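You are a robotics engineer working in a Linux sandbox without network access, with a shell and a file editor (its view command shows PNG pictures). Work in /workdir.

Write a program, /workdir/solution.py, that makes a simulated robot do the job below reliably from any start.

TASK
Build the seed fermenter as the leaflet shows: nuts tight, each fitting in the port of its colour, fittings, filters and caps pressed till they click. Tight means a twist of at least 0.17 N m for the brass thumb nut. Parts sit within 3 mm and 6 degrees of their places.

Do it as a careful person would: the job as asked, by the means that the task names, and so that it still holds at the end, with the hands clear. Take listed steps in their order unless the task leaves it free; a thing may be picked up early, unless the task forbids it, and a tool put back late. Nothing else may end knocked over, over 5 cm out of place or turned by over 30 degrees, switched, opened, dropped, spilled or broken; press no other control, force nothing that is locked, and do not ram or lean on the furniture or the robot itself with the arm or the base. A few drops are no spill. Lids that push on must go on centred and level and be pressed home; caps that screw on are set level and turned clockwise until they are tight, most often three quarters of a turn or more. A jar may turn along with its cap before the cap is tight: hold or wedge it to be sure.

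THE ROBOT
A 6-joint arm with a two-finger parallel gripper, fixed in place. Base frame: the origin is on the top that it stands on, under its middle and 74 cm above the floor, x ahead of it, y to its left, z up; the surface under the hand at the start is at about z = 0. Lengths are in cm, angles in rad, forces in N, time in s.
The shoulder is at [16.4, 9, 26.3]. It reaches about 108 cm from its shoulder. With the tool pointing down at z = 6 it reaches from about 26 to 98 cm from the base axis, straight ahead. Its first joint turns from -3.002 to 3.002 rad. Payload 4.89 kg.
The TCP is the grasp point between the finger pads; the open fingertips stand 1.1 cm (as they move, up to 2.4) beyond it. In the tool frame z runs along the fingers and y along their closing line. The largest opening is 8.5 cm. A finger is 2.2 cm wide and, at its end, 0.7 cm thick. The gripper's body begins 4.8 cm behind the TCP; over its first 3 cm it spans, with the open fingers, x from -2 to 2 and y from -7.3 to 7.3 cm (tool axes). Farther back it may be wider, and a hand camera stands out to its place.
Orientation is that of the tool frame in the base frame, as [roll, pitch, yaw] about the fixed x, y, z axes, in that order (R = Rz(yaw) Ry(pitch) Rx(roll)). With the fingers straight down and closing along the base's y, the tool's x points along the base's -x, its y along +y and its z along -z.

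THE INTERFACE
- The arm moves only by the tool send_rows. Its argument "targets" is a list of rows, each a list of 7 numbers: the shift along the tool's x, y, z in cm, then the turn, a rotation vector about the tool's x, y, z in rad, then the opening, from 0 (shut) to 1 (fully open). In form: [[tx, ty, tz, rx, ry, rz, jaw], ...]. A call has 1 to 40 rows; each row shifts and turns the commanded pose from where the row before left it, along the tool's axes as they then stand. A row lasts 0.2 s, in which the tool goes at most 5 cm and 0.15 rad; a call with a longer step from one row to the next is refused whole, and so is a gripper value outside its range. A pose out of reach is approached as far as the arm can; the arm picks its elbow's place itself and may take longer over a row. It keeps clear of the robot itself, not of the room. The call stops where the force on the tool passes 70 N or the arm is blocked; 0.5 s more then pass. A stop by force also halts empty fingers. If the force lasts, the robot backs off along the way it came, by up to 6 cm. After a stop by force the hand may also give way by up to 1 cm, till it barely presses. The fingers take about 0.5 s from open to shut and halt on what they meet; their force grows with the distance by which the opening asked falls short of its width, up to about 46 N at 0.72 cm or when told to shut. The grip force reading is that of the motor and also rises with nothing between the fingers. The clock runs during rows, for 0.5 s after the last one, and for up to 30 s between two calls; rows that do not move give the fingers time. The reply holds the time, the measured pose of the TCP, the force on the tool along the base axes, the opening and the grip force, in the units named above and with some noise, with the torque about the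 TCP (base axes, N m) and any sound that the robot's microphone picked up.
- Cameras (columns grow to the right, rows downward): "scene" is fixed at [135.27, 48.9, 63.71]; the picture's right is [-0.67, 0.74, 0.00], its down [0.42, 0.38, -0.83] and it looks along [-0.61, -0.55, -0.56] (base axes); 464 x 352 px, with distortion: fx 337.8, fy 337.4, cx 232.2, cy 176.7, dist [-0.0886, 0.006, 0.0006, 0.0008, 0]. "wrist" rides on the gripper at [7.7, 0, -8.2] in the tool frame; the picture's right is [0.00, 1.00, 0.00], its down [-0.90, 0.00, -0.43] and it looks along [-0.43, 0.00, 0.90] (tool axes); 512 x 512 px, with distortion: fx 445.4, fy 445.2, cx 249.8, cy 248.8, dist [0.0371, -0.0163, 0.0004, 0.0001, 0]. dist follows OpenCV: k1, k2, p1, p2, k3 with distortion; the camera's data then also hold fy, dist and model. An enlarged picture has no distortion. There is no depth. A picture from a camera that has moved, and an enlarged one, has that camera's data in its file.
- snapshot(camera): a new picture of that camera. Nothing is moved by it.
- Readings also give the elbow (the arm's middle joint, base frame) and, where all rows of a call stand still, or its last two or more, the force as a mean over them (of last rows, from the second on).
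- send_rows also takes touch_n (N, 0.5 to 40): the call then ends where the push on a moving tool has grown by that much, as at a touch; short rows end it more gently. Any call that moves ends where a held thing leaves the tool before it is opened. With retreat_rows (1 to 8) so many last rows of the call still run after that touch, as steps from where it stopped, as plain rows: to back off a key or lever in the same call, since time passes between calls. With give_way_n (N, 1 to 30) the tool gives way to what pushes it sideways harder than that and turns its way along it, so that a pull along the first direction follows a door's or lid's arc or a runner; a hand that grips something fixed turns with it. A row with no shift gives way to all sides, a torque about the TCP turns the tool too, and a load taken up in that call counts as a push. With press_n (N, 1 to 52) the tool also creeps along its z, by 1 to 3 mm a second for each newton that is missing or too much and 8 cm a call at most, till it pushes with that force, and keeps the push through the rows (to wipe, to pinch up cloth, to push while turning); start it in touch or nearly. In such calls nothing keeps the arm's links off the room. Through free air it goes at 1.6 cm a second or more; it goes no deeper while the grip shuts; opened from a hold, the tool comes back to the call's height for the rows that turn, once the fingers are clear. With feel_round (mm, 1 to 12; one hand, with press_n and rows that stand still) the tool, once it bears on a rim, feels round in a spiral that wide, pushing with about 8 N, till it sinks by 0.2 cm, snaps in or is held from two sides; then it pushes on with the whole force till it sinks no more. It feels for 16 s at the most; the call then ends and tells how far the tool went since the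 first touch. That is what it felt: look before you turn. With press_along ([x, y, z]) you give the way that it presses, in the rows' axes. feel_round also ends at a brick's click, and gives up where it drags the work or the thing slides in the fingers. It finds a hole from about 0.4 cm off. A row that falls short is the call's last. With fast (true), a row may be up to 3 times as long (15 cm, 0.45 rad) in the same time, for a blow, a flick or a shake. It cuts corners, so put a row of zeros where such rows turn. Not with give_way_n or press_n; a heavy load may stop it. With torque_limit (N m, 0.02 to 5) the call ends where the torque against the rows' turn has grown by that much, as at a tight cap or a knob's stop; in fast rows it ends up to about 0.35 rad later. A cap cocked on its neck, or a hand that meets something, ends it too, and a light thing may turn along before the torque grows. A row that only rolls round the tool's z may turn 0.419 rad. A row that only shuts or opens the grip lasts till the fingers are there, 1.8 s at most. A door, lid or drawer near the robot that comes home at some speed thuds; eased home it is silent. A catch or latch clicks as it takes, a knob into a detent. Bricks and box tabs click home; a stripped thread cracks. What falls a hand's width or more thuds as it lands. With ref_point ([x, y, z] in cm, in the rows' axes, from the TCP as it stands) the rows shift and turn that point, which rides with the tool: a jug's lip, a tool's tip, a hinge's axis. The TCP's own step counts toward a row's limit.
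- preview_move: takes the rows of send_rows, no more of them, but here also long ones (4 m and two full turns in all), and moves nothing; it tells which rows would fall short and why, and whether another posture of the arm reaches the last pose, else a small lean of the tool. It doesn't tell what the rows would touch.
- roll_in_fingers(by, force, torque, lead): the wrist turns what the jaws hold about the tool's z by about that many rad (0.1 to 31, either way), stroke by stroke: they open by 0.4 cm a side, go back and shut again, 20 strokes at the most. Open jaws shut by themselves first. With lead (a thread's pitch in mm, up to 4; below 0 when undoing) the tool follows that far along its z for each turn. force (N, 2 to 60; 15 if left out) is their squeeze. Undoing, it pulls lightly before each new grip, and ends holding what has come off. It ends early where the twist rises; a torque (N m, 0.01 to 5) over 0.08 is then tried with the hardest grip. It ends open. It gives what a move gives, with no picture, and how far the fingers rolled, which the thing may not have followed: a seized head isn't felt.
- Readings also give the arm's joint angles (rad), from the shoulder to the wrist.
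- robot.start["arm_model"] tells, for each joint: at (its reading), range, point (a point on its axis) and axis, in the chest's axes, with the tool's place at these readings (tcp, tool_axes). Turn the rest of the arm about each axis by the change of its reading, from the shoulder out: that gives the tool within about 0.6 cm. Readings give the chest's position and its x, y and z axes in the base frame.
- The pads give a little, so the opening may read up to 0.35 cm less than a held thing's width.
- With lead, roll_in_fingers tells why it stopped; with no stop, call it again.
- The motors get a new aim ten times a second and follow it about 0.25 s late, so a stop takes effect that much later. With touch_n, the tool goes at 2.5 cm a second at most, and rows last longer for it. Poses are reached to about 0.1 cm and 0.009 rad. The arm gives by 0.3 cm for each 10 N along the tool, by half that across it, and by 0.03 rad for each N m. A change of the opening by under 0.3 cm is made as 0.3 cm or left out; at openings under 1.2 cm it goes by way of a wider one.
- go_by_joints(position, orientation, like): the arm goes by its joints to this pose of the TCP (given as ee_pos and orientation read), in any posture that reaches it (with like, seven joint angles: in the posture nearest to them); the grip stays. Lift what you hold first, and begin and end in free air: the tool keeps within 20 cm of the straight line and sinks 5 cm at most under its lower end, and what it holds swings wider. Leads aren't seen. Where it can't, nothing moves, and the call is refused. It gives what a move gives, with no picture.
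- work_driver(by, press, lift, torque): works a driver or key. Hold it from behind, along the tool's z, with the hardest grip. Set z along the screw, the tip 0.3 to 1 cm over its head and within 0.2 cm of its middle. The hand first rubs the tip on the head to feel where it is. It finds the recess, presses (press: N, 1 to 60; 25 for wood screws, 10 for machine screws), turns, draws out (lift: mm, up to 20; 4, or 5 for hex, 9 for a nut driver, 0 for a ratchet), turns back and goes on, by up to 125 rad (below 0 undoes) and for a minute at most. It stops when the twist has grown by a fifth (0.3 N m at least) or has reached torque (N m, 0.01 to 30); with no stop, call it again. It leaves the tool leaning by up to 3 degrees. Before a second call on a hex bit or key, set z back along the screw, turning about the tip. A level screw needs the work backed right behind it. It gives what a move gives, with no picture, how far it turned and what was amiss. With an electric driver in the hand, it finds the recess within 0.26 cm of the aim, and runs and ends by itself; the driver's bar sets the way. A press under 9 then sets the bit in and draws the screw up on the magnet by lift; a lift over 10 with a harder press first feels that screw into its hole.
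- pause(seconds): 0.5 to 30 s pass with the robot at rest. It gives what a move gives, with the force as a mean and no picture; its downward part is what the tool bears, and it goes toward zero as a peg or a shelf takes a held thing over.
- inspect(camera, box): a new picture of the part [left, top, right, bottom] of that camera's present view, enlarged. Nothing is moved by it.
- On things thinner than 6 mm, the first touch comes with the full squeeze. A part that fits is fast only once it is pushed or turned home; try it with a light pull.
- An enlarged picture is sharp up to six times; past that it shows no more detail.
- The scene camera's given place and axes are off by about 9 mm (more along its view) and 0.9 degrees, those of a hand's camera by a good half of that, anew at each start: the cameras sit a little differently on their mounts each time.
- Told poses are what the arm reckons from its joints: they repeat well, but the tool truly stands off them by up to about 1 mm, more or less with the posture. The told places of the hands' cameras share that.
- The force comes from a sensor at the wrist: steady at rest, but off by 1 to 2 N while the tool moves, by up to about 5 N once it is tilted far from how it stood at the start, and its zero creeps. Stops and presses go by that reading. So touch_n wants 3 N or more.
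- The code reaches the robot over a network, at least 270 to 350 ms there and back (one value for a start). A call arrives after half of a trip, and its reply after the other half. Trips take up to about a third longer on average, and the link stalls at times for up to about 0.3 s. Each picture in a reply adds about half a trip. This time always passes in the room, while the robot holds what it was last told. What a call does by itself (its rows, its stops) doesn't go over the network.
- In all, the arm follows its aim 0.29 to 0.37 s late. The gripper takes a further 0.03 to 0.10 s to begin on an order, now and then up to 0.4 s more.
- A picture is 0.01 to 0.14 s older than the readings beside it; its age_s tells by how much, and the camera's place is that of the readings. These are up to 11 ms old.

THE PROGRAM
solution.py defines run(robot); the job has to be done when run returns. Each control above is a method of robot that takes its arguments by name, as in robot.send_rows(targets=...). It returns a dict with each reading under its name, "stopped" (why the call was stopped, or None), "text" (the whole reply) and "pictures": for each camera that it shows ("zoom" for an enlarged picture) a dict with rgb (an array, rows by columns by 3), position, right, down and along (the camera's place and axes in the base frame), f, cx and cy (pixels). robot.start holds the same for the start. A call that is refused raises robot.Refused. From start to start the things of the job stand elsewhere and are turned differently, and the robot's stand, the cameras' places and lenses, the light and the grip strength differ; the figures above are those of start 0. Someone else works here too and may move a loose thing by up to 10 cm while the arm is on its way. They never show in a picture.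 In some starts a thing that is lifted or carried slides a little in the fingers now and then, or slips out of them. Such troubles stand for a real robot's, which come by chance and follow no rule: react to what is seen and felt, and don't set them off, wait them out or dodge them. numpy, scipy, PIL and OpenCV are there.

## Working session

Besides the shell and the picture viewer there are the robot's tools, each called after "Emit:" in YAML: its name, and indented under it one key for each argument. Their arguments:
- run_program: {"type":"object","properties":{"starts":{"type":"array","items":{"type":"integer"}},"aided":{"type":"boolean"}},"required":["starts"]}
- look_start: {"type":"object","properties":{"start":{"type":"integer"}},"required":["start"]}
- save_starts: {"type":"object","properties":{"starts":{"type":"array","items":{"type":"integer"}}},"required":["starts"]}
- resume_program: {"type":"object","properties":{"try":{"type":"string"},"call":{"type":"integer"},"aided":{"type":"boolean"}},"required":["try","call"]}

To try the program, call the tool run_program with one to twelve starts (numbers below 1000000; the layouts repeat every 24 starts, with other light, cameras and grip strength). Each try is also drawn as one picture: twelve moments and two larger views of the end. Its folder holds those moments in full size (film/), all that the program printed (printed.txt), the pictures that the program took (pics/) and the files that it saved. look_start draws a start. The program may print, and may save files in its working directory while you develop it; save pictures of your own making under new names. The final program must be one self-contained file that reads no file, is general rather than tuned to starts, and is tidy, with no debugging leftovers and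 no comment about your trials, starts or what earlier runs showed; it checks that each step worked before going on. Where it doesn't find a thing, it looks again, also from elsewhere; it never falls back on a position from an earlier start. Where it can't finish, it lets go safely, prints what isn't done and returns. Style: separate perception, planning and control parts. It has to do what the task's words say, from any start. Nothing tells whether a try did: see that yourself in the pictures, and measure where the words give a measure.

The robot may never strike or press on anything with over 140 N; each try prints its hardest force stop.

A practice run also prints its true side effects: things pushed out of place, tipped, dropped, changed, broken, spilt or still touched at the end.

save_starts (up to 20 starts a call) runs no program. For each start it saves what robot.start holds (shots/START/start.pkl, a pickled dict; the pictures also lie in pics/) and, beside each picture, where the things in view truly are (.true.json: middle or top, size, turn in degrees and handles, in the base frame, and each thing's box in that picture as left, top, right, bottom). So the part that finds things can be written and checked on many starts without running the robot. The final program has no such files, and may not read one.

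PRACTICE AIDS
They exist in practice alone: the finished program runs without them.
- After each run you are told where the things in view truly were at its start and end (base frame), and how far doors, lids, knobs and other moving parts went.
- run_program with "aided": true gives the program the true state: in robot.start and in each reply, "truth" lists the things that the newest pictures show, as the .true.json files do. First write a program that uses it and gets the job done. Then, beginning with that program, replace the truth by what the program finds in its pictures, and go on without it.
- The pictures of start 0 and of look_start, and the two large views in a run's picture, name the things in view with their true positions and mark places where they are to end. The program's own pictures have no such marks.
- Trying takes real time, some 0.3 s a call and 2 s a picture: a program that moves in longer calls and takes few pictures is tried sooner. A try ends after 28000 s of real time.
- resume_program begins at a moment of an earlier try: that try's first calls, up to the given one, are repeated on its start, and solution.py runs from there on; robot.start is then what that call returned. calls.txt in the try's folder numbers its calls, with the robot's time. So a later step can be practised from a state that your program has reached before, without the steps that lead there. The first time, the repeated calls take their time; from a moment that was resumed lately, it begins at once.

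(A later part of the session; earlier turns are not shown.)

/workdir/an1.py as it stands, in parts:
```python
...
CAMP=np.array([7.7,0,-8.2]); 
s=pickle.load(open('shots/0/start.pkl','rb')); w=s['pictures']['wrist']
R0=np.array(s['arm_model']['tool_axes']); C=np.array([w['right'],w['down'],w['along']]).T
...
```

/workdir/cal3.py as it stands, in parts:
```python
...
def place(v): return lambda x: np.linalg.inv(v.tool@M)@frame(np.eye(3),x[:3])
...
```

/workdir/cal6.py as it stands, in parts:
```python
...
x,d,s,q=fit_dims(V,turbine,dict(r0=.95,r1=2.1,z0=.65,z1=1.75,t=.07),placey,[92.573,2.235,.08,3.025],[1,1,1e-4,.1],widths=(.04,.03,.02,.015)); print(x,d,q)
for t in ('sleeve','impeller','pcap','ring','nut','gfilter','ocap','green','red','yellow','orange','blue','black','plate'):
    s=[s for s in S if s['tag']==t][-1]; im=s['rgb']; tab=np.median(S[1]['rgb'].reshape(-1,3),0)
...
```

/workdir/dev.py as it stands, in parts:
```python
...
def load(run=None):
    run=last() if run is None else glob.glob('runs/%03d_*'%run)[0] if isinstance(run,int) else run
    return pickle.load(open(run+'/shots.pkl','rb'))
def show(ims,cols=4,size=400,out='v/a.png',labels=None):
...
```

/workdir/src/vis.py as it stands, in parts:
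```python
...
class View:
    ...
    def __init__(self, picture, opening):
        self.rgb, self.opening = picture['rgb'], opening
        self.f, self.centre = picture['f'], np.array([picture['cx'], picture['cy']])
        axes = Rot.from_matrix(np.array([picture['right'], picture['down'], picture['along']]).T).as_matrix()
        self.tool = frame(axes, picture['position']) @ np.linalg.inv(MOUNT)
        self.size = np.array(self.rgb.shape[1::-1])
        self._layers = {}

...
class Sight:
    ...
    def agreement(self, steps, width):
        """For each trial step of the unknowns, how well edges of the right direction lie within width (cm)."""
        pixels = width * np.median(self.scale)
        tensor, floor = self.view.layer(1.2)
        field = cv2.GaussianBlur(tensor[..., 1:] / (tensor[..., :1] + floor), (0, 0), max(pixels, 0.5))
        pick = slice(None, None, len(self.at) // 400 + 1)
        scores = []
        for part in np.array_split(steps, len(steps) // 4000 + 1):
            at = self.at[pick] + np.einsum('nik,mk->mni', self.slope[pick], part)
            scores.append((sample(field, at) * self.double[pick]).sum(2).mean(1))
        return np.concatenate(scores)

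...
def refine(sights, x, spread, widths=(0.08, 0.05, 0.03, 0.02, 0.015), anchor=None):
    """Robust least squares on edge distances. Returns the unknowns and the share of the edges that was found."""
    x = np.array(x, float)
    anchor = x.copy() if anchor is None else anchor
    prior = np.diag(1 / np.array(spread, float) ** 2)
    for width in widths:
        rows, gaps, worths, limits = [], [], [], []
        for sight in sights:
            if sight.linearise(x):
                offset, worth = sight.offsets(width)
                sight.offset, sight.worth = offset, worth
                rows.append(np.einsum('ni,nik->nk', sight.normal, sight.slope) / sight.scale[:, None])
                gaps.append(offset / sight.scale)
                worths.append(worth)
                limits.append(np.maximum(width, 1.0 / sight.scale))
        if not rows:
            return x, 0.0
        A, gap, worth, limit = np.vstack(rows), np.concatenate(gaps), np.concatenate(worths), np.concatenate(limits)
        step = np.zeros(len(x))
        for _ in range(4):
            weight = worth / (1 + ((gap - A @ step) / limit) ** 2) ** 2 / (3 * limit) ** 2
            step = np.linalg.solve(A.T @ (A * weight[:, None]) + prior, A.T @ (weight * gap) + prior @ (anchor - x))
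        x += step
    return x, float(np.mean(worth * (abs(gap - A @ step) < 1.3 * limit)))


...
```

```bash
cd /workdir; cat > src/p0_head.py <<'E'
"""Builds the seed fermenter of the leaflet.

The program has five parts: what is known of the parts, perception (their edges are fitted to pictures
of the wrist camera), planning (reach and clearance), control (moves and touches) and the job itself.
Lengths are in cm, angles in rad, forces in N. A pose is a 4 x 4 matrix, in the base frame unless named otherwise.
"""
from dataclasses import dataclass

import cv2
import numpy as np
from scipy.spatial.transform import Rotation

UP = np.array([0.0, 0.0, 1.0])
inverse, norm = np.linalg.inv, np.linalg.norm


class Trouble(Exception):
    """A step did not work out."""


def turn(vector):
    return cv2.Rodrigues(np.array(vector, float))[0]


def turn_between(a, b):
    """Rotation vector, in the base axes, that takes pose a's axes to pose b's."""
    return Rotation.from_matrix(b[:3, :3] @ a[:3, :3].T).as_rotvec()


def frame(position=(0, 0, 0), axes=np.eye(3)):
    pose = np.eye(4)
    pose[:3, :3], pose[:3, 3] = axes, position
    return pose


def upright(position, yaw=0.0):
    return frame(position, turn(yaw * UP))


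def moved(pose, shift=(0, 0, 0), spin=(0, 0, 0), pivot=None):
    """The pose turned about the pivot (its own origin if none is given), then shifted."""
    pivot = pose[:3, 3] if pivot is None else pivot
    axes = turn(spin)
    return frame(pivot + axes @ (pose[:3, 3] - pivot) + shift, axes @ pose[:3, :3])


def apply(pose, points):
    return np.asarray(points, float) @ pose[:3, :3].T + pose[:3, 3]


def unit(vector):
    return np.asarray(vector, float) / max(norm(vector), 1e-9)


def polar(radius, angle):
    return radius * np.cos(angle), radius * np.sin(angle)


def wrap(angle, period=2 * np.pi):
    return (angle + period / 2) % period - period / 2


def yaw_of(pose):
    return np.arctan2(pose[1, 0] - pose[0, 1], pose[0, 0] + pose[1, 1])


def lean_of(pose):
    """Rotation vector that stands the pose's z axis upright."""
    return unit(np.cross(pose[:3, 2], UP)) * np.arccos(np.clip(pose[2, 2], -1, 1))


E
cat > src/p1_parts.py <<'E'
# ------------------------------------------------------------------------------------------------
# The parts
# ------------------------------------------------------------------------------------------------

class Shape:
    """Upright round bodies (x, y, outline of (radius, height)), drawn circles (x, y, z, radius) and straight edges.

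    Screens are further bodies that hide what lies behind them but have no edges of their own.
    """

    def __init__(self, bodies, circles=(), lines=(), screens=()):
        self.bodies = [(x, y, np.array(outline, float)) for x, y, outline in bodies]
        self.drawn = len(circles)
        self.circles = list(circles) + [(x, y, z, r) for x, y, outline in self.bodies for r, z in outline]
        self.lines = [(np.array(a, float), np.array(b, float)) for a, b in lines]
        self.cones = np.array([(x, y, *a, *b) for x, y, outline in list(bodies) + list(screens)
                               for a, b in zip(outline, outline[1:]) if b[1] - a[1] > 0.03]).reshape(-1, 6)

    def outline_edges(self, eye):
        """The straight sides of the bodies, as an eye at this place sees them."""
        for x, y, outline in self.bodies:
            far, toward = np.hypot(eye[0] - x, eye[1] - y), np.arctan2(eye[1] - y, eye[0] - x)
            for (r0, z0), (r1, z1) in zip(outline, outline[1:]):
                if z1 - z0 > 0.2:
                    cosine = (r0 + (r1 - r0) / (z1 - z0) * (eye[2] - z0)) / max(far, 1e-6)
                    for angle in toward + np.arccos(cosine) * np.array([1, -1]) if abs(cosine) < 0.98 else ():
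                        yield np.r_[polar(r0, angle), z0] + [x, y, 0], np.r_[polar(r1, angle), z1] + [x, y, 0]

    def edges(self, eye, gap):
        """Points about gap apart, and their tangents, on the edges that an eye at this place can see."""
        points, tangents, lifts = [], [], []
        for index, (x, y, z, r) in enumerate(self.circles):
            a = np.linspace(0, 2 * np.pi, int(np.clip(2 * np.pi * r / gap, 14, 100)), endpoint=False)
            points.append(np.c_[x + r * np.cos(a), y + r * np.sin(a), z + 0 * a])
            tangents.append(np.c_[-np.sin(a), np.cos(a), 0 * a])
            lifts.append(np.full(len(a), 0.12 * (index < self.drawn)))
        for a, b in self.lines + list(self.outline_edges(eye)):
            count = int(np.clip(norm(b - a) / gap, 1, 40))
            points.append(a + np.outer((np.arange(count) + 0.5) / count, b - a))
            tangents.append(np.tile(unit(b - a), (count, 1)))
            lifts.append(np.zeros(count))
        points, tangents = np.vstack(points), np.vstack(tangents)
        seen = ~self.hides(points + np.outer(np.concatenate(lifts), UP), eye, -0.012)
        return points[seen], tangents[seen]

    def hides(self, points, eye, margin):
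        """Which of the points lie behind the shape, grown by the margin, for an eye at this place."""
        x, y, r0, z0, r1, z1 = self.cones.T[:, :, None]
        rx, ry, rz = (eye - points).T
        rz = np.where(abs(rz) < 1e-6, 1e-6, rz)
        dx, dy, z = points[:, 0] - x, points[:, 1] - y, points[:, 2]
        a, b = (z0 - margin - z) / rz, (z1 + margin - z) / rz
        first, last = np.maximum(np.minimum(a, b), 0), np.minimum(np.maximum(a, b), 1)
        nearest = np.clip(-(dx * rx + dy * ry) / np.maximum(rx * rx + ry * ry, 1e-9), first, last)
        inside = np.zeros(dx.shape, bool)
        for t in (nearest, first, last):
            radius = r0 + (r1 - r0) * np.clip((z + t * rz - z0) / (z1 - z0), 0, 1) + margin
            inside |= np.hypot(dx + t * rx, dy + t * ry) < radius
        return (inside & (first < last)).any(0)


def lathe(outline, circles=(), lines=()):
    """A shape that is round about its z axis; circles are given as (radius, height)."""
    return Shape([(0, 0, outline)], [(0, 0, z, r) for r, z in circles], lines)


def blades(count, *edges):
    return [(turn(angle * UP) @ a, turn(angle * UP) @ b)
            for angle in np.arange(count) * 2 * np.pi / count for a, b in edges]


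@dataclass(frozen=True, eq=False)
class Kind:
    """What is known of a part. Heights are in its own frame: from its foot, or from a fitting's shoulder."""
    name: str
    shape: Shape
    colour: str
    patch: tuple             # inner radius, outer radius and height of a face of that colour
    signs: tuple             # circles (radius, height) by which it is spotted from above
    bulk: tuple              # rings (x, y, inner radius, outer radius, bottom, top) that it fills
    width: float = 0.0       # between the fingers
    grip: float = 0.0        # height down to which the fingertips may reach
    wall: float = 0.0        # distance of the grasp from its axis
    rest: float = 0.0        # height of its frame above the bench before it is fitted
    period: float = 0.0      # turn after which it looks the same; 0 if it is round

    @property
    def bottom(self):
        return min(ring[4] for ring in self.bulk)

    @property
    def top(self):
        return max(ring[5] for ring in self.bulk)

    @property
    def radius(self):
        return max(np.hypot(ring[0], ring[1]) + ring[3] for ring in self.bulk)


def stack(*steps):
    """Bulk of solid cylinders (radius, bottom, top) on the axis."""
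    return tuple((0, 0, 0, *step) for step in steps)


STUDS = [polar(6.6, angle) for angle in np.radians([90, 205, 335])]
PORTS = [polar(3.5, angle) for angle in np.radians(np.arange(0, 360, 60))]
COLLAR, SPINDLE_TOP, RIM, POST_TOP, STUD_TOP = 3.9, 11.5, 12.1, 12.7, 15.0
PLATE_THICKNESS, BOSS_TOP = 1.2, 3.4
RACK_TOP, RACK_PITCH = 9.15, 4.4

SPINDLE = lathe([(0.3, COLLAR), (0.3, SPINDLE_TOP - 0.11), (0.19, SPINDLE_TOP)])
STUD_OUTLINE = [(0.3, POST_TOP), (0.3, STUD_TOP - 0.1), (0.2, STUD_TOP)]

VESSEL = Kind(
    'vessel',
    Shape([(0, 0, [(8.0, 0.1), (8.0, 2.43), (7.72, 2.75)]), SPINDLE.bodies[0]]
          + [(x, y, [(0.5, 2.75), (0.5, POST_TOP)] + STUD_OUTLINE) for x, y in STUDS],
          [(0, 0, RIM, 5.08), (0, 0, 3.37, 4.81), (0, 0, COLLAR, 0.77)]),
    'white', (5.8, 7.6, 2.75), ((8.0, 2.4), (4.81, 3.4)),
    stack((8.0, 0, 3.4), (0.3, 0, SPINDLE_TOP)) + ((0, 0, 4.8, 5.1, 0, RIM),)
    + tuple((x, y, 0, r, 0, top) for x, y in STUDS for r, top in ((0.5, POST_TOP), (0.3, STUD_TOP))),
    period=2 * np.pi)

TURBINE = Kind(
    'turbine',
    lathe([(0.75, 0.03), (0.75, 1.14), (1.49, 1.14), (1.49, 1.26), (0.75, 1.26), (0.75, 2.37)], [(0.333, 2.3)],
          blades(6, *[((0.95, y, 1.64), (2.1, y, 1.64)) for y in (-0.075, 0.075)])),
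    'steel', (0.8, 1.4, 1.26), ((0.75, 2.4), (0.35, 2.3), (1.49, 1.26)), stack((0.75, 0, 2.4), (2.1, 0.7, 1.66)),
    width=1.5, grip=1.8, period=np.pi / 3)

SLEEVE = Kind(
    'sleeve', lathe([(0.75, 0.05), (0.75, 1.98)], [(0.333, 1.9)]),
    'white', (0.45, 0.7, 2.0), ((0.75, 2.0), (0.35, 1.9)), stack((0.75, 0, 2.0)), width=1.5, grip=1.1)

IMPELLER = Kind(
    'impeller',
    lathe([(0.75, 0.05), (0.75, 2.38)], [(0.333, 2.3)],
          blades(3, ((0.8, 0.62, 1.64), (2.2, 0.62, 1.64)), ((0.8, -0.61, 0.77), (2.2, -0.61, 0.77)),
                 ((2.2, -0.61, 0.77), (2.2, 0.62, 1.64)))),
    'teal', (0.4, 0.75, 2.4), ((0.75, 2.4), (0.35, 2.3)), stack((0.75, 0, 2.4), (2.3, 0.7, 1.7)),
    width=1.5, grip=1.82, period=2 * np.pi / 3)

SPINDLE_CAP = Kind(
    'spindle cap', lathe([(0.75, 0.05), (0.75, 1.3), (0.63, 1.41)]),
    'purple', (0, 0.65, 1.4), ((0.75, 1.3),), stack((0.75, 0, 1.4)), width=1.5, grip=0.3)

SEAL = Kind(
    'seal ring',
    Shape([], [(0, 0, 0.68, 5.35), (0, 0, 1.1, 5.35), (0, 0, 1.1, 4.3), (0, 0, 0.0, 4.3)]),
    'red', (4.4, 5.2, 1.15), ((5.35, 1.0), (4.3, 1.1)), ((0, 0, 4.3, 5.35, 0, 1.2),),
    width=1.05, grip=0.25, wall=4.825)

PLATE = Kind(
    'head plate',
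    Shape([(0, 0, [(1.1, PLATE_THICKNESS), (1.1, BOSS_TOP - 0.03)])],
          [(x, y, PLATE_THICKNESS, r) for x, y in PORTS for r in (1.197, 0.77)]
          + [(x, y, PLATE_THICKNESS - 0.08, 0.367) for x, y in STUDS],
          screens=[(0, 0, [(5.8, 0), (5.8, 1.0)])]
          + [(k * x, k * y, [(r, 0), (r, 1.0)]) for x, y in STUDS for k, r in ((0.6, 3.1), (0.85, 1.95), (1, 1.25))]),
    'beige', (1.2, 5.6, PLATE_THICKNESS), ((5.75, PLATE_THICKNESS), (1.1, BOSS_TOP)),
    stack((5.8, 0, PLATE_THICKNESS), (1.1, 0, BOSS_TOP))
    + tuple((k * x, k * y, 0, r, 0, PLATE_THICKNESS) for x, y in STUDS for k, r in ((0.7, 2.7), (1, 1.25))),
    width=2.2, grip=1.6, period=2 * np.pi)

NUT = Kind(
    'thumb nut', lathe([(0.8, 0.03), (0.8, 0.6), (1.195, 0.6), (1.195, 1.55)], [(0.356, 1.63)]),
    'brass', (0.45, 1.1, 1.65), ((1.2, 1.55), (0.36, 1.63)), stack((1.2, 0, 1.7)), width=2.4, grip=0.5)


def fitting(name, colour, shaft, head, stem=None):
    """A fitting with a coloured head of this height on a shaft, and a stem (radius, height) on top."""
    outline = shaft + [(0.6, -1.2), (0.6, 0), (0.847, 0.03), (0.847, head - 0.1)]
    bulk = ((0.6, shaft[0][1] if shaft else -1.2, 0), (0.85, 0, head))
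    if stem:
        outline += [(stem[0], head), (stem[0], head + stem[1] - 0.08)]
        bulk += ((stem[0], head, head + stem[1]),)
    return Kind(name, lathe(outline), colour, (0.55, 0.8, head), ((0.85, head - 0.1),), stack(*bulk),
                width=1.7, grip=max(head - 1.9, 0.6), rest=RACK_TOP)


BUNG = fitting('blanking bung', 'black', [], 2.4)
ACIDITY_PROBE = fitting('acidity probe', 'red', [(0.3, -8.1), (0.57, -7.2), (0.57, -1.25)], 3.0, (0.5, 0.93))
OXYGEN_PROBE = fitting('oxygen probe', 'blue', [(0.57, -8.1), (0.57, -1.25)], 3.0, (0.5, 0.93))
SENSOR = fitting('temperature sensor', 'yellow', [(0.25, -7.9), (0.25, -1.25)], 2.6, (0.5, 0.93))
SPARGER = fitting('air sparger', 'green', [(0.45, -8.3), (0.45, -6.9), (0.3, -6.8), (0.3, -1.25)], 4.0, (0.3, 1.03))
SAMPLE_PIPE = fitting('sample pipe', 'orange', [(0.3, -8.3), (0.3, -1.25)], 3.0, (0.3, 1.03))
PORT_FITTINGS = (BUNG, ACIDITY_PROBE, OXYGEN_PROBE, SENSOR, SPARGER, SAMPLE_PIPE)

CONDENSER = Kind(
    'condenser',
    lathe([(0.5, -1.2), (0.5, 0), (0.8, 0.03)]
          + [(r, 0.5 + 0.5 * fin + dz) for fin in range(8) for r, dz in ((0.8, 0), (1.09, 0), (1.09, 0.16), (0.8, 0.16))]
          + [(0.8, 4.5), (0.3, 4.6), (0.3, 5.5)]),
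    'steel', (0.35, 1.0, 4.4), ((1.09, 4.15), (0.8, 4.5), (0.3, 5.5)),
    stack((0.5, -1.2, 0), (1.1, 0, 4.6), (0.3, 4.6, 5.6)), width=2.2, grip=2.0, rest=RACK_TOP)


def air_filter(name, colour, neck, radius, face):
    shape = lathe([(neck, 0.03), (neck, 1.18), (radius, 1.18), (radius, 1.9), (0.28, 2.06), (0.28, 2.9)],
                  [(face, 2.06), (0.42, 2.06)])
    return Kind(name, shape, colour, (face, radius, 2.0), ((radius, 1.9),),
                stack((neck, 0, 1.1), (radius, 1.0, 2.1), (0.3, 2.1, 3.0)), width=2 * radius, grip=0.8)


INLET_FILTER = air_filter('inlet filter', 'green', 0.655, 1.3, 1.0)
EXHAUST_FILTER = air_filter('exhaust filter', 'white', 0.7, 1.7, 1.375)
SAMPLE_CAP = Kind(
    'sample cap', lathe([(0.7, 0.05), (0.7, 1.47), (0.55, 1.61)]),
    'orange', (0, 0.6, 1.6), ((0.7, 1.45),), stack((0.7, 0, 1.6)), width=1.4, grip=0.4)

ALL_PARTS = (VESSEL, PLATE, SEAL, *PORT_FITTINGS[1:], CONDENSER, BUNG, IMPELLER, SPINDLE_CAP, INLET_FILTER,
             SAMPLE_CAP, NUT, NUT, NUT, EXHAUST_FILTER, SLEEVE, TURBINE)


@dataclass(eq=False)
class Thing:
    """One part in the room. Its pose is None while its place is not known."""
    kind: Kind
    pose: np.ndarray = None
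    mounted: bool = False

    @property
    def middle(self):
        return apply(self.pose, (0, 0, (max(self.kind.bottom, 0) + self.kind.top) / 2))


E
cat > src/p2_vision.py <<'E'
# ------------------------------------------------------------------------------------------------
# Perception
# ------------------------------------------------------------------------------------------------

CAMERA_PITCH = np.radians(25.5)
MOUNT = frame((7.7, 0, -8.2), turn((0, -CAMERA_PITCH, 0)) @ turn(np.pi / 2 * UP))
HUES = {'red': (3, 9, 0.45), 'orange': (21, 8, 0.55), 'beige': (34, 14, 0.15), 'brass': (42, 12, 0.3),
        'yellow': (47, 10, 0.5), 'green': (132, 25, 0.3), 'teal': (184, 20, 0.25), 'blue': (221, 16, 0.5),
        'purple': (268, 25, 0.25)}


def fingertip(opening):
    """How far the fingertips stand beyond the TCP at this opening."""
    return np.sqrt(5.75 ** 2 - (opening / 2 - 0.57) ** 2) - 3.3


def ramp(value, low, high):
    return np.clip((value - low) / (high - low), 0, 1)


def likeness(rgb, bench, colour):
    """For each pixel, from 0 to 1, how much it looks like the colour in a light that shows the bench as given."""
    hue, saturation, value = cv2.split(cv2.cvtColor((rgb / bench).astype(np.float32), cv2.COLOR_RGB2HSV))
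    if colour == 'white':
        return ramp(saturation, 0.25, 0.15) * ramp(value, 0.95, 1.2)
    if colour == 'steel':
        return ramp(saturation, 0.3, 0.18) * ramp(value, 0.3, 0.5)
    if colour == 'black':
        return ramp(value, 0.75, 0.45) * ramp(saturation * value, 0.14, 0.07)
    centre, spread, least = HUES[colour]
    return np.exp(-(wrap(hue - centre, 360) / spread) ** 4) * ramp(saturation, least - 0.08, least + 0.08)


def sample(image, at):
    at = at.astype(np.float32)
    return cv2.remap(image, at[..., 0], at[..., 1], cv2.INTER_LINEAR, borderMode=cv2.BORDER_CONSTANT)


def edge_tensor(rgb, blur):
    """Edge power and its two parts by direction (cos 2a, sin 2a), and the power that mere grain reaches."""
    image = cv2.GaussianBlur(22 * np.sqrt(rgb.astype(np.float32) + 8), (0, 0), blur)
    gx, gy = cv2.Sobel(image, -1, 1, 0, scale=0.125), cv2.Sobel(image, -1, 0, 1, scale=0.125)
    xx, yy, xy = (gx * gx).mean(2), (gy * gy).mean(2), (gx * gy).mean(2)
    grain = max(9 * float(np.percentile((xx + yy)[::3, ::3], 40)), (1.2 / blur) ** 2)
    return np.dstack([xx + yy, xx - yy, 2 * xy]), grain


class View:
    """An undistorted picture of the wrist camera, with the tool's pose and opening when it was taken."""

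    def __init__(self, picture, opening):
        self.rgb, self.opening = picture['rgb'], opening
        self.focal, self.centre = picture['f'], np.array([picture['cx'], picture['cy']])
        self.size = np.array(self.rgb.shape[1::-1])
        axes = Rotation.from_matrix(np.array([picture['right'], picture['down'], picture['along']]).T)
        self.tool = frame(picture['position'], axes.as_matrix()) @ inverse(MOUNT)
        self.tensors = {}

    def pixels(self, in_camera):
        return in_camera[..., :2] / np.maximum(in_camera[..., 2:], 0.1) * self.focal + self.centre

    def tensor(self, blur):
        if blur not in self.tensors:
            self.tensors[blur] = edge_tensor(self.rgb, blur)
        return self.tensors[blur]

    def behind_fingers(self, in_tool, eye):
        """Which points, in the tool frame, the fingers hide from an eye at this place."""
        ray = in_tool - eye
        ray = np.where(abs(ray) < 1e-6, 1e-6, ray)
        half, tip = self.opening / 2, fingertip(self.opening)
        hidden = np.zeros(in_tool.shape[:-1], bool)
        for side in (1, -1):
            for x, outer, end in ((1.18, 1.2, tip + 0.08), (2.0, 3.2, tip - 3.4)):
                a = (np.array([-x, side * (half - 0.03), -8]) - eye) / ray
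                b = (np.array([x, side * (half + outer), end]) - eye) / ray
                hidden |= np.minimum(a, b).max(-1) < np.minimum(np.maximum(a, b).min(-1), 1)
        return hidden


class Sight:
    """A shape's edges in one view.

    place(x) gives the shape's pose in the camera's frame for the unknowns x; veil tells which points, in
    that frame, something else hides.
    """

    def __init__(self, view, shape, place, veil):
        self.view, self.shape, self.place, self.veil = view, shape, place, veil
        self.at = self.normal = self.double = self.scale = self.slope = None

    def linearise(self, x):
        """Projects the edges, and notes how they move with the unknowns. False if too few are in view."""
        pose, view = self.place(x), self.view
        eye = inverse(pose)[:3, 3]
        points, tangents = self.shape.edges(eye, 7 * norm(eye) / view.focal)
        seen = apply(pose, points)
        at = view.pixels(seen)
        keep = (at > 3).all(1) & (at < view.size - 4).all(1) & (seen[:, 2] > 1) & ~self.veil(seen)
        points, self.at, self.scale = points[keep], at[keep], view.focal / seen[keep, 2]
        along = view.pixels(apply(pose, points + 0.01 * tangents[keep])) - self.at
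        self.normal = along[:, ::-1] * [1, -1] / np.maximum(norm(along, axis=1), 1e-9)[:, None]
        self.double = np.c_[self.normal[:, 0] ** 2 - self.normal[:, 1] ** 2, 2 * self.normal.prod(1)]
        self.slope = np.stack([(view.pixels(apply(self.place(x + step), points)) - self.at) / 1e-4
                               for step in 1e-4 * np.eye(len(x))], 2)
        return len(points) >= 10

    def pace(self):
        """How far each edge point moves across its edge, in cm, for a unit of each unknown."""
        return np.einsum('ni,nik->nk', self.normal, self.slope) / self.scale[:, None]

    def agreement(self, steps, width):
        """For each trial step of the unknowns, how well edges of the right direction lie within this width."""
        tensor, grain = self.view.tensor(1.2)
        field = tensor[..., 1:] / (tensor[..., :1] + grain)
        field = cv2.GaussianBlur(field, (0, 0), max(width * np.median(self.scale), 0.5))
        few = slice(None, None, len(self.at) // 400 + 1)
        return np.concatenate([
            (sample(field, self.at[few] + np.einsum('nik,mk->mni', self.slope[few], part)) * self.double[few])
            .sum(2).mean(1) for part in np.array_split(steps, len(steps) // 2000 + 1)])

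    def offsets(self, width):
        """From each edge point to the picture's best edge within about this width: its distance and its worth."""
        reach = max(2.5 * width * np.median(self.scale), 3)
        tensor, grain = self.view.tensor(1.2 if reach < 16 else 2.4)
        steps = np.linspace(-reach, reach, int(np.clip(3 * reach, 15, 61)))
        across = sample(tensor, self.at[:, None] + steps[None, :, None] * self.normal[:, None])
        strength = np.sqrt(np.maximum((across[..., 1:] * self.double[:, None]).sum(2), 0))
        left, mid, right = strength[:, :-2], strength[:, 1:-1], strength[:, 2:]
        worth = np.where((mid >= left) & (mid > right), mid ** 2 / (across[:, 1:-1, 0] + grain), 0)
        best = np.argmax(worth * np.sqrt(mid) * np.exp(-0.5 * (2.5 * steps[1:-1] / reach) ** 2), 1)
        pick = np.arange(len(best)), best
        curve = np.minimum(left[pick] - 2 * mid[pick] + right[pick], -1e-6)
        pixels = steps[1:-1][best] + np.clip(0.5 * (left[pick] - right[pick]) / curve, -0.5, 0.5) * (steps[1] - steps[0])
        return pixels / self.scale, ramp(worth[pick], 0.25, 0.75)


def search(sight, x, spans):
    """The best of ever finer grids of the unknowns round x; spans gives the half range of each."""
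    x, spans = np.array(x, float), np.array(spans, float)
    count = 12 if np.count_nonzero(spans) < 4 else 6
    for _ in range(4):
        if not sight.linearise(x):
            break
        pace = np.maximum(np.sqrt((sight.pace() ** 2).mean(0)), 1e-6)
        width = max((spans * pace).max() / count, 0.02)
        axes = [np.linspace(-span, span, 2 * int(np.ceil(span * p / width)) + 1) for span, p in zip(spans, pace)]
        steps = np.stack(np.meshgrid(*axes), -1).reshape(-1, len(x))
        x += steps[np.argmax(sight.agreement(steps, 0.7 * width))]
        if width < 0.035:
            break
        spans = np.minimum(spans, 2.5 * width / pace)
    return x


def refine(sights, x, spread, widths=(0.06, 0.04, 0.025, 0.015)):
    """Robust least squares on the edges' offsets, with the unknowns expected within spread of zero.

    Returns the unknowns and the share of the edges that the pictures confirm.
    """
    x, prior, quality = np.array(x, float), np.diag(1 / np.square(spread)), 0.0
    for width in widths:
        usable = [sight for sight in sights if sight.linearise(x)]
        if not usable:
            return x, 0.0
        pace = np.vstack([sight.pace() for sight in usable])
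        gap, worth = np.hstack([sight.offsets(width) for sight in usable])
        limit = np.maximum(width, 1 / np.concatenate([sight.scale for sight in usable]))
        step = np.zeros(len(x))
        for _ in range(4):
            weight = worth / (1 + ((gap - pace @ step) / limit) ** 2) ** 2 / (3 * limit) ** 2
            step = np.linalg.solve(pace.T @ (pace * weight[:, None]) + prior, pace.T @ (weight * gap) - prior @ x)
        x += step
        quality = float(np.mean(worth * (abs(gap - pace @ step) < 1.3 * limit)))
    return x, quality


class Eye:
    """The wrist camera: takes views and fits the parts' shapes to them."""

    CELL = 0.1

    def __init__(self, robot, arm):
        self.robot, self.arm = robot, arm
        self.mount = MOUNT.copy()
        self.bench = 0.0
        self.bench_colour = np.full(3, 150.0)

    def camera(self, view):
        return view.tool @ self.mount

    def look(self, point=None, radius=None):
        """A view of this radius round the point, or of all that the camera sees."""
        box = [0, 0, 512, 512]
        if point is not None:
            x, y, depth = apply(inverse(self.arm.pose @ self.mount), point)
            depth = max(depth, 1.0)
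            half = np.clip(445 * radius / depth * (1 + (x * x + y * y) / depth ** 2), 43, 255)
            centre = np.clip(250 + 445 * np.array([x, y]) / depth, half, 511 - half)
            box = [int(v) for v in (*(centre - half), *(centre + half))]
        view = View(self.robot.inspect(camera='wrist', box=box)['pictures']['zoom'], self.arm.opening)
        self.arm.pose = view.tool
        return view

    def note_bench(self, views):
        """Learns in what colour the light shows the bench, which fills most of these views."""
        pixels = np.vstack([view.rgb[:340:6, 100:400:6].reshape(-1, 3) for view in views]).astype(float)
        grey = pixels[(np.ptp(pixels, axis=1) < 0.25 * pixels.max(1)) & (pixels.max(1) > 50)]
        self.bench_colour = np.median(grey if len(grey) > 100 else pixels, 0)

    def veil(self, view, others):
        """A test for points in the camera's frame: do the fingers or these other things hide them?"""
        frames = [(thing.kind, inverse(thing.pose) @ self.camera(view)) for thing in others if thing.pose is not None]

        def hidden(points):
            result = view.behind_fingers(apply(self.mount, points), self.mount[:3, 3])
            for kind, into in frames:
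                result |= kind.shape.hides(apply(into, points), into[:3, 3], 0.03)
            return result
        return hidden

    def fit(self, shape, pose, views, spread, spans=None, others=(), axes=np.eye(3), pivot=None):
        """Fits the shape, starting from this pose. Returns its pose and the share of its edges that was found.

        spread tells how far it may be off, spans how far to search: three shifts and three turns along these axes.
        """
        free = np.flatnonzero(spread)

        def posed(x):
            change = np.zeros(6)
            change[free] = x
            return moved(pose, axes @ change[:3], axes @ change[3:], pivot)

        def sight(view):
            into = inverse(self.camera(view))
            return Sight(view, shape, lambda x: into @ posed(x), self.veil(view, others))

        sights = [sight(view) for view in views]
        x = np.zeros(len(free)) if spans is None else search(sights[0], np.zeros(len(free)), np.array(spans)[free])
        x, quality = refine(sights, x, np.array(spread)[free])
        return posed(x), quality

    def calibrate(self, sightings):
        """Finds how the camera truly sits on the hand, from (thing, views) seen from several sides."""
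        def posed(index, x):
            change = x[6 + 4 * index:]
            return moved(sightings[index][0].pose, change[:3], change[3] * UP)

        def mounted(x):
            return self.mount @ frame(x[:3], turn(x[3:6]))

        def sight(index, view):
            return Sight(view, sightings[index][0].kind.shape,
                         lambda x: inverse(view.tool @ mounted(x)) @ posed(index, x), self.veil(view, ()))

        spread = np.array([0.5] * 3 + [0.015] * 3 + [1, 1, 0.5, 0.1] * len(sightings))
        rows, gaps = [], []
        for index, (thing, views) in enumerate(sightings):
            for view in views:
                pose, quality = self.fit(thing.kind.shape, thing.pose, [view], (2, 2, 1, 0.02, 0.02, 0.1),
                                         (1.5, 1.5, 0, 0, 0, 0.05))
                found, model = inverse(self.camera(view)) @ pose, sight(index, view)
                if quality > 0.3:
                    marks = np.array([(x, y, z) for x, y, z, _ in thing.kind.shape.circles])

                    def spots(x, model=model, marks=marks, view=view):
                        return view.pixels(apply(model.place(x), marks)).ravel() / view.focal * 1000
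                    start = spots(0 * spread)
                    rows.append(np.array([(spots(step) - start) / 1e-4 for step in 1e-4 * np.eye(len(spread))]).T)
                    gaps.append(view.pixels(apply(found, marks)).ravel() / view.focal * 1000 - start)
        if len(rows) < 4:
            raise Trouble('too few good views to calibrate the camera')
        pace = np.vstack(rows)
        x = np.linalg.solve(pace.T @ pace + np.diag(1 / spread ** 2), pace.T @ np.concatenate(gaps))
        x, quality = refine([sight(index, view) for index, (_, views) in enumerate(sightings) for view in views],
                            x, spread, (0.08, 0.05, 0.03, 0.02, 0.015))
        poses = [posed(index, x) for index in range(len(sightings))]
        self.mount = mounted(x)
        return poses, quality

    def colour_share(self, view, pose, patch, colour, others=()):
        """How much of a ring-shaped patch (inner radius, outer radius, height) at this pose has the colour."""
        inner, outer, height = patch
        radii, angles = np.meshgrid(np.linspace(inner, outer, 7)[1:-1], np.linspace(0, 6.2, 32))
        points = apply(inverse(self.camera(view)) @ pose, np.c_[(*polar(radii.ravel(), angles.ravel()),
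                                                                 np.full(radii.size, height))])
        at = view.pixels(points)
        seen = (at > 0).all(1) & (at < view.size - 1).all(1) & ~self.veil(view, others)(points)
        if seen.sum() < 10:
            return 0.0
        return float(likeness(sample(view.rgb, at[None, seen]), self.bench_colour, colour).mean())

    def plan_view(self, view, grid, height):
        """The picture as if seen from straight above, true to scale at this height, and where it is valid."""
        points = apply(inverse(self.camera(view)), np.dstack([grid, np.full(grid.shape[:2], height)]))
        at = view.pixels(points)
        valid = (at > 1).all(2) & (at < view.size - 2).all(2) & (points[..., 2] > 1)
        return sample(view.rgb, at), cv2.erode(valid.astype(np.float32), np.ones((5, 5)))

    def footprint(self, view):
        """A grid of the places (x, y) on the bench that the view covers."""
        camera = self.camera(view)
        corners = np.array([(0, 0), (1, 0), (0, 1), (1, 1)]) * view.size
        rays = np.c_[(corners - view.centre) / view.focal, np.ones(4)] @ camera[:3, :3].T
        ends = camera[:2, 3] + rays[:, :2] * ((camera[2, 3] - self.bench) / np.maximum(-rays[:, 2], 0.75))[:, None]
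        low, high = np.minimum(ends.min(0), camera[:2, 3]), np.maximum(ends.max(0), camera[:2, 3])
        return np.dstack(np.meshgrid(np.arange(low[0], high[0], self.CELL), np.arange(low[1], high[1], self.CELL)))

    def spot(self, view, kind, count=6):
        """The likeliest places (score, position) in the view for a part of this kind that stands upright."""
        grid, foot = self.footprint(view), self.bench + kind.rest

        def disc(radius):
            steps = np.arange(-int(radius / self.CELL) - 3, int(radius / self.CELL) + 4) * self.CELL
            x, y = np.meshgrid(steps, steps)
            return np.hypot(x, y), np.arctan2(y, x)

        def spread_over(image, kernel):
            return cv2.filter2D(image, cv2.CV_32F, kernel.astype(np.float32), borderType=cv2.BORDER_CONSTANT)

        edges = 0
        for radius, height in kind.signs:
            rgb, valid = self.plan_view(view, grid, foot + height)
            tensor, _ = edge_tensor(rgb, 0.7)
            field = tensor[..., 1:] / (tensor[..., :1] + 16) * valid[..., None]
            far, angle = disc(radius)
            ring = np.exp(-0.5 * ((far - radius) / (0.06 + 0.015 * radius)) ** 2)
            ring /= ring.sum() * len(kind.signs)
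            edges += spread_over(field[..., 0], ring * np.cos(2 * angle))
            edges += spread_over(field[..., 1], ring * np.sin(2 * angle))
        inner, outer, height = kind.patch
        rgb, valid = self.plan_view(view, grid, foot + height)
        far, _ = disc(outer)
        face = (far >= inner) & (far <= outer)
        colour = spread_over(likeness(rgb, self.bench_colour, kind.colour) * valid, face / face.sum())
        score = (np.maximum(edges, 0) + 0.1) * colour
        peaks = np.argwhere((score >= cv2.dilate(score, np.ones((15, 15)))) & (score > 0.06))
        peaks = sorted(peaks, key=lambda peak: -score[tuple(peak)])[:count]
        return [(float(score[row, column]), np.r_[grid[row, column], foot]) for row, column in peaks]


E
cat > dev2.py <<'E'
import pickle,glob,time,os,sys,json
import numpy as np,cv2
np.set_printoptions(suppress=True,linewidth=200,precision=3)
for f in sorted(glob.glob('/workdir/src/p[0-9]*.py')): exec(compile(open(f).read(),f,'exec'))
def last(k=1): return sorted(glob.glob('/workdir/runs/*'))[-k]
def rundir(run=None): return last() if run is None else glob.glob('/workdir/runs/%03d_*'%run)[0] if isinstance(run,int) else run
def load(run=None): return pickle.load(open(rundir(run)+'/shots.pkl','rb'))
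def show(ims,cols=4,size=400,out='/workdir/v/a.png',labels=None):
    rows=(len(ims)+cols-1)//cols
    M=np.zeros((rows*size,cols*size,3),np.uint8)
    for k,i in enumerate(ims):
        if isinstance(i,dict): i=i['rgb']
        if hasattr(i,'rgb'): i=i.rgb
        s=size/max(i.shape[:2]); i=cv2.resize(np.ascontiguousarray(i),None,fx=s,fy=s,interpolation=cv2.INTER_AREA if s<1 else cv2.INTER_CUBIC)[:size,:size].copy()
        if labels: cv2.putText(i,str(labels[k]),(3,14),0,0.45,(255,255,0),1)
        M[k//cols*size:k//cols*size+i.shape[0],k%cols*size:k%cols*size+i.shape[1]]=i
    cv2.imwrite(out,M[...,::-1])
def overlay(eye,shape,pose,view,others=()):
    s=Sight(view,shape,lambda x:np.linalg.inv(eye.camera(view))@pose,eye.veil(view,others))
    im=cv2.resize(view.rgb,None,fx=2,fy=2,interpolation=cv2.INTER_CUBIC)
    if s.linearise(np.zeros(1)):
        o,w=s.offsets(0.02)
        for u,o,w,sc in zip(s.at,o,w,s.scale):
            cv2.circle(im,tuple(np.round((u*2+0.5)*8).astype(int)),20,(0,255,0) if w>0.3 and abs(o)<max(1.3/sc,0.02) else (255,0,255),-1,cv2.LINE_AA,3)
    return im
E
cat > t1.py <<'E'
from dev2 import *
S=load(7); e=Eye(None,None); print(MOUNT[:3,:3])
V=[View(s,8.5) for s in S if s['tag']=='plate']; S9=load(9); W=[View(s,8.5) for s in S9 if s['tag']=='vessel']
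t=time.time()
P=Thing(PLATE,upright([93.5,-10.2,0],3.17)); Q=Thing(VESSEL,upright([72.4,-1.2,0],3.02))
for sub in ([(P,V)],[(P,[V[i] for i in (0,1,4,5,8,10)])],[(P,[V[i] for i in (0,1,4,5,8,10)]),(Q,W[:3])],[(Q,W)]):
    e=Eye(None,None); poses,q=e.calibrate(sub); d=inverse(MOUNT)@e.mount
    print(d[:3,3],turn_between(np.eye(4),d),[p[:3,3] for p in poses],q,time.time()-t)
O=[View(s,8.5) for s in S[:5]]; e.note_bench(O); print(e.bench_colour)
for k in dict.fromkeys(ALL_PARTS):
    t=time.time(); c=sorted([(round(s,2),p[:2].round(1).tolist()) for v in O for s,p in e.spot(v,k)],reverse=True); print(k.name,c[:6],round(time.time()-t,1))
E
python3 t1.py
```

```text
[[ 0.    -0.903 -0.431]
 [ 1.     0.     0.   ]
 [ 0.    -0.431  0.903]]
[ 0.188 -0.166  0.321] [ 0.008 -0.006  0.006] [array([93.21 , -9.906,  0.09 ])] 0.9269922234685007 2.90248966217041
[ 0.197 -0.207  0.32 ] [ 0.006 -0.006  0.007] [array([93.217, -9.909,  0.102])] 0.922054182862949 4.251794338226318
[ 0.188 -0.173  0.29 ] [ 0.008 -0.005  0.008] [array([93.215, -9.906,  0.103]), array([72.075, -1.494,  0.104])] 0.8293128352569031 6.813693523406982
[ 0.265 -0.157  0.331] [ 0.009 -0.008  0.01 ] [array([72.075, -1.487,  0.06 ])] 0.7000405480644349 9.918439626693726
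[160. 165. 155.]
vessel [(0.33, [72.0, -1.5]), (0.32, [72.2, -1.6]), (0.22, [72.4, -1.6]), (0.12, [72.4, -1.3]), (0.12, [53.1, 8.4]), (0.12, [50.5, 9.5])] 0.8
head plate [(0.51, [93.0, -9.9]), (0.5, [93.1, -10.0]), (0.47, [93.2, -10.2]), (0.45, [92.9, -12.4]), (0.44, [95.3, -9.4]), (0.43, [94.1, -12.2])] 0.9
seal ring [(0.94, [110.9, -2.4]), (0.91, [111.0, -2.5])] 1.0
acidity probe [(1.0, [91.4, -9.1]), (0.94, [88.5, -9.3]), (0.86, [84.4, -9.4]), (0.67, [80.5, -9.5]), (0.16, [92.4, -0.4]), (0.16, [92.2, -2.8])] 0.6
oxygen probe [(0.8, [88.9, -9.2]), (0.75, [86.0, -9.3]), (0.61, [81.8, -9.4]), (0.33, [77.9, -9.5])] 0.5
temperature sensor [(0.99, [92.8, -7.1]), (0.97, [90.0, -7.2]), (0.69, [44.6, -4.8]), (0.63, [48.5, -4.7]), (0.61, [54.3, 9.0]), (0.59, [37.7, -1.9])] 0.6
air sparger [(0.86, [87.5, -6.7]), (0.79, [84.3, -6.8]), (0.68, [79.7, -7.0]), (0.43, [75.3, -7.0]), (0.41, [52.5, 5.0]), (0.36, [57.0, 4.9])] 0.6
sample pipe [(0.97, [91.4, -4.8]), (0.97, [88.5, -4.9]), (0.89, [84.4, -5.0]), (0.81, [80.5, -5.1]), (0.31, [46.3, 8.8]), (0.21, [50.9, 8.5])] 0.6
condenser [(0.65, [42.2, 2.2]), (0.63, [81.4, 1.2]), (0.62, [89.3, 1.6]), (0.56, [85.8, 1.6]), (0.55, [57.0, 4.8]), (0.52, [52.1, 4.8])] 1.0
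blanking bung [(0.77, [89.0, -5.0]), (0.66, [86.3, -5.0]), (0.57, [112.2, -16.4]), (0.55, [94.9, -14.9]), (0.54, [95.1, 13.9]), (0.54, [79.9, -15.0])] 0.5
impeller [(0.88, [98.1, 8.6]), (0.86, [98.2, 8.6]), (0.84, [98.4, 8.5]), (0.44, [97.7, 6.8]), (0.41, [95.8, 8.2]), (0.36, [97.3, 6.8])] 0.9
spindle cap [(0.86, [98.1, -0.3]), (0.86, [97.9, -0.1]), (0.84, [98.0, -0.2]), (0.76, [96.8, -0.2])] 0.5
inlet filter [(0.65, [57.0, 7.1]), (0.64, [56.8, 7.2]), (0.5, [56.9, 7.0]), (0.37, [89.4, -9.8]), (0.29, [89.4, -9.9]), (0.27, [89.2, -10.0])] 0.6
sample cap [(0.81, [54.1, 12.0]), (0.79, [54.1, 12.1]), (0.72, [53.1, 11.6]), (0.29, [58.8, -26.8]), (0.27, [94.3, -7.0]), (0.22, [94.3, -6.6])] 0.6
thumb nut [(0.98, [41.5, -2.7]), (0.97, [50.8, -6.7]), (0.96, [64.2, 12.1]), (0.93, [50.8, -6.5]), (0.88, [64.0, 12.1]), (0.78, [96.3, -9.7])] 0.9
exhaust filter [(1.03, [49.5, 3.4]), (1.0, [49.5, 3.3]), (0.36, [72.3, 5.0]), (0.3, [69.1, 4.3]), (0.29, [75.1, -0.1]), (0.28, [91.9, -23.6])] 0.5
sleeve [(1.05, [86.0, 1.7]), (0.9, [86.3, 1.6]), (0.86, [57.3, 7.1]), (0.74, [86.0, 1.7]), (0.65, [57.1, 7.0]), (0.62, [92.6, 2.3])] 0.8
turbine [(0.82, [85.8, 1.7]), (0.79, [92.4, 2.3]), (0.69, [85.8, 1.6]), (0.68, [92.5, 2.2]), (0.66, [85.7, 1.6]), (0.6, [49.4, 3.2])] 1.1
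```

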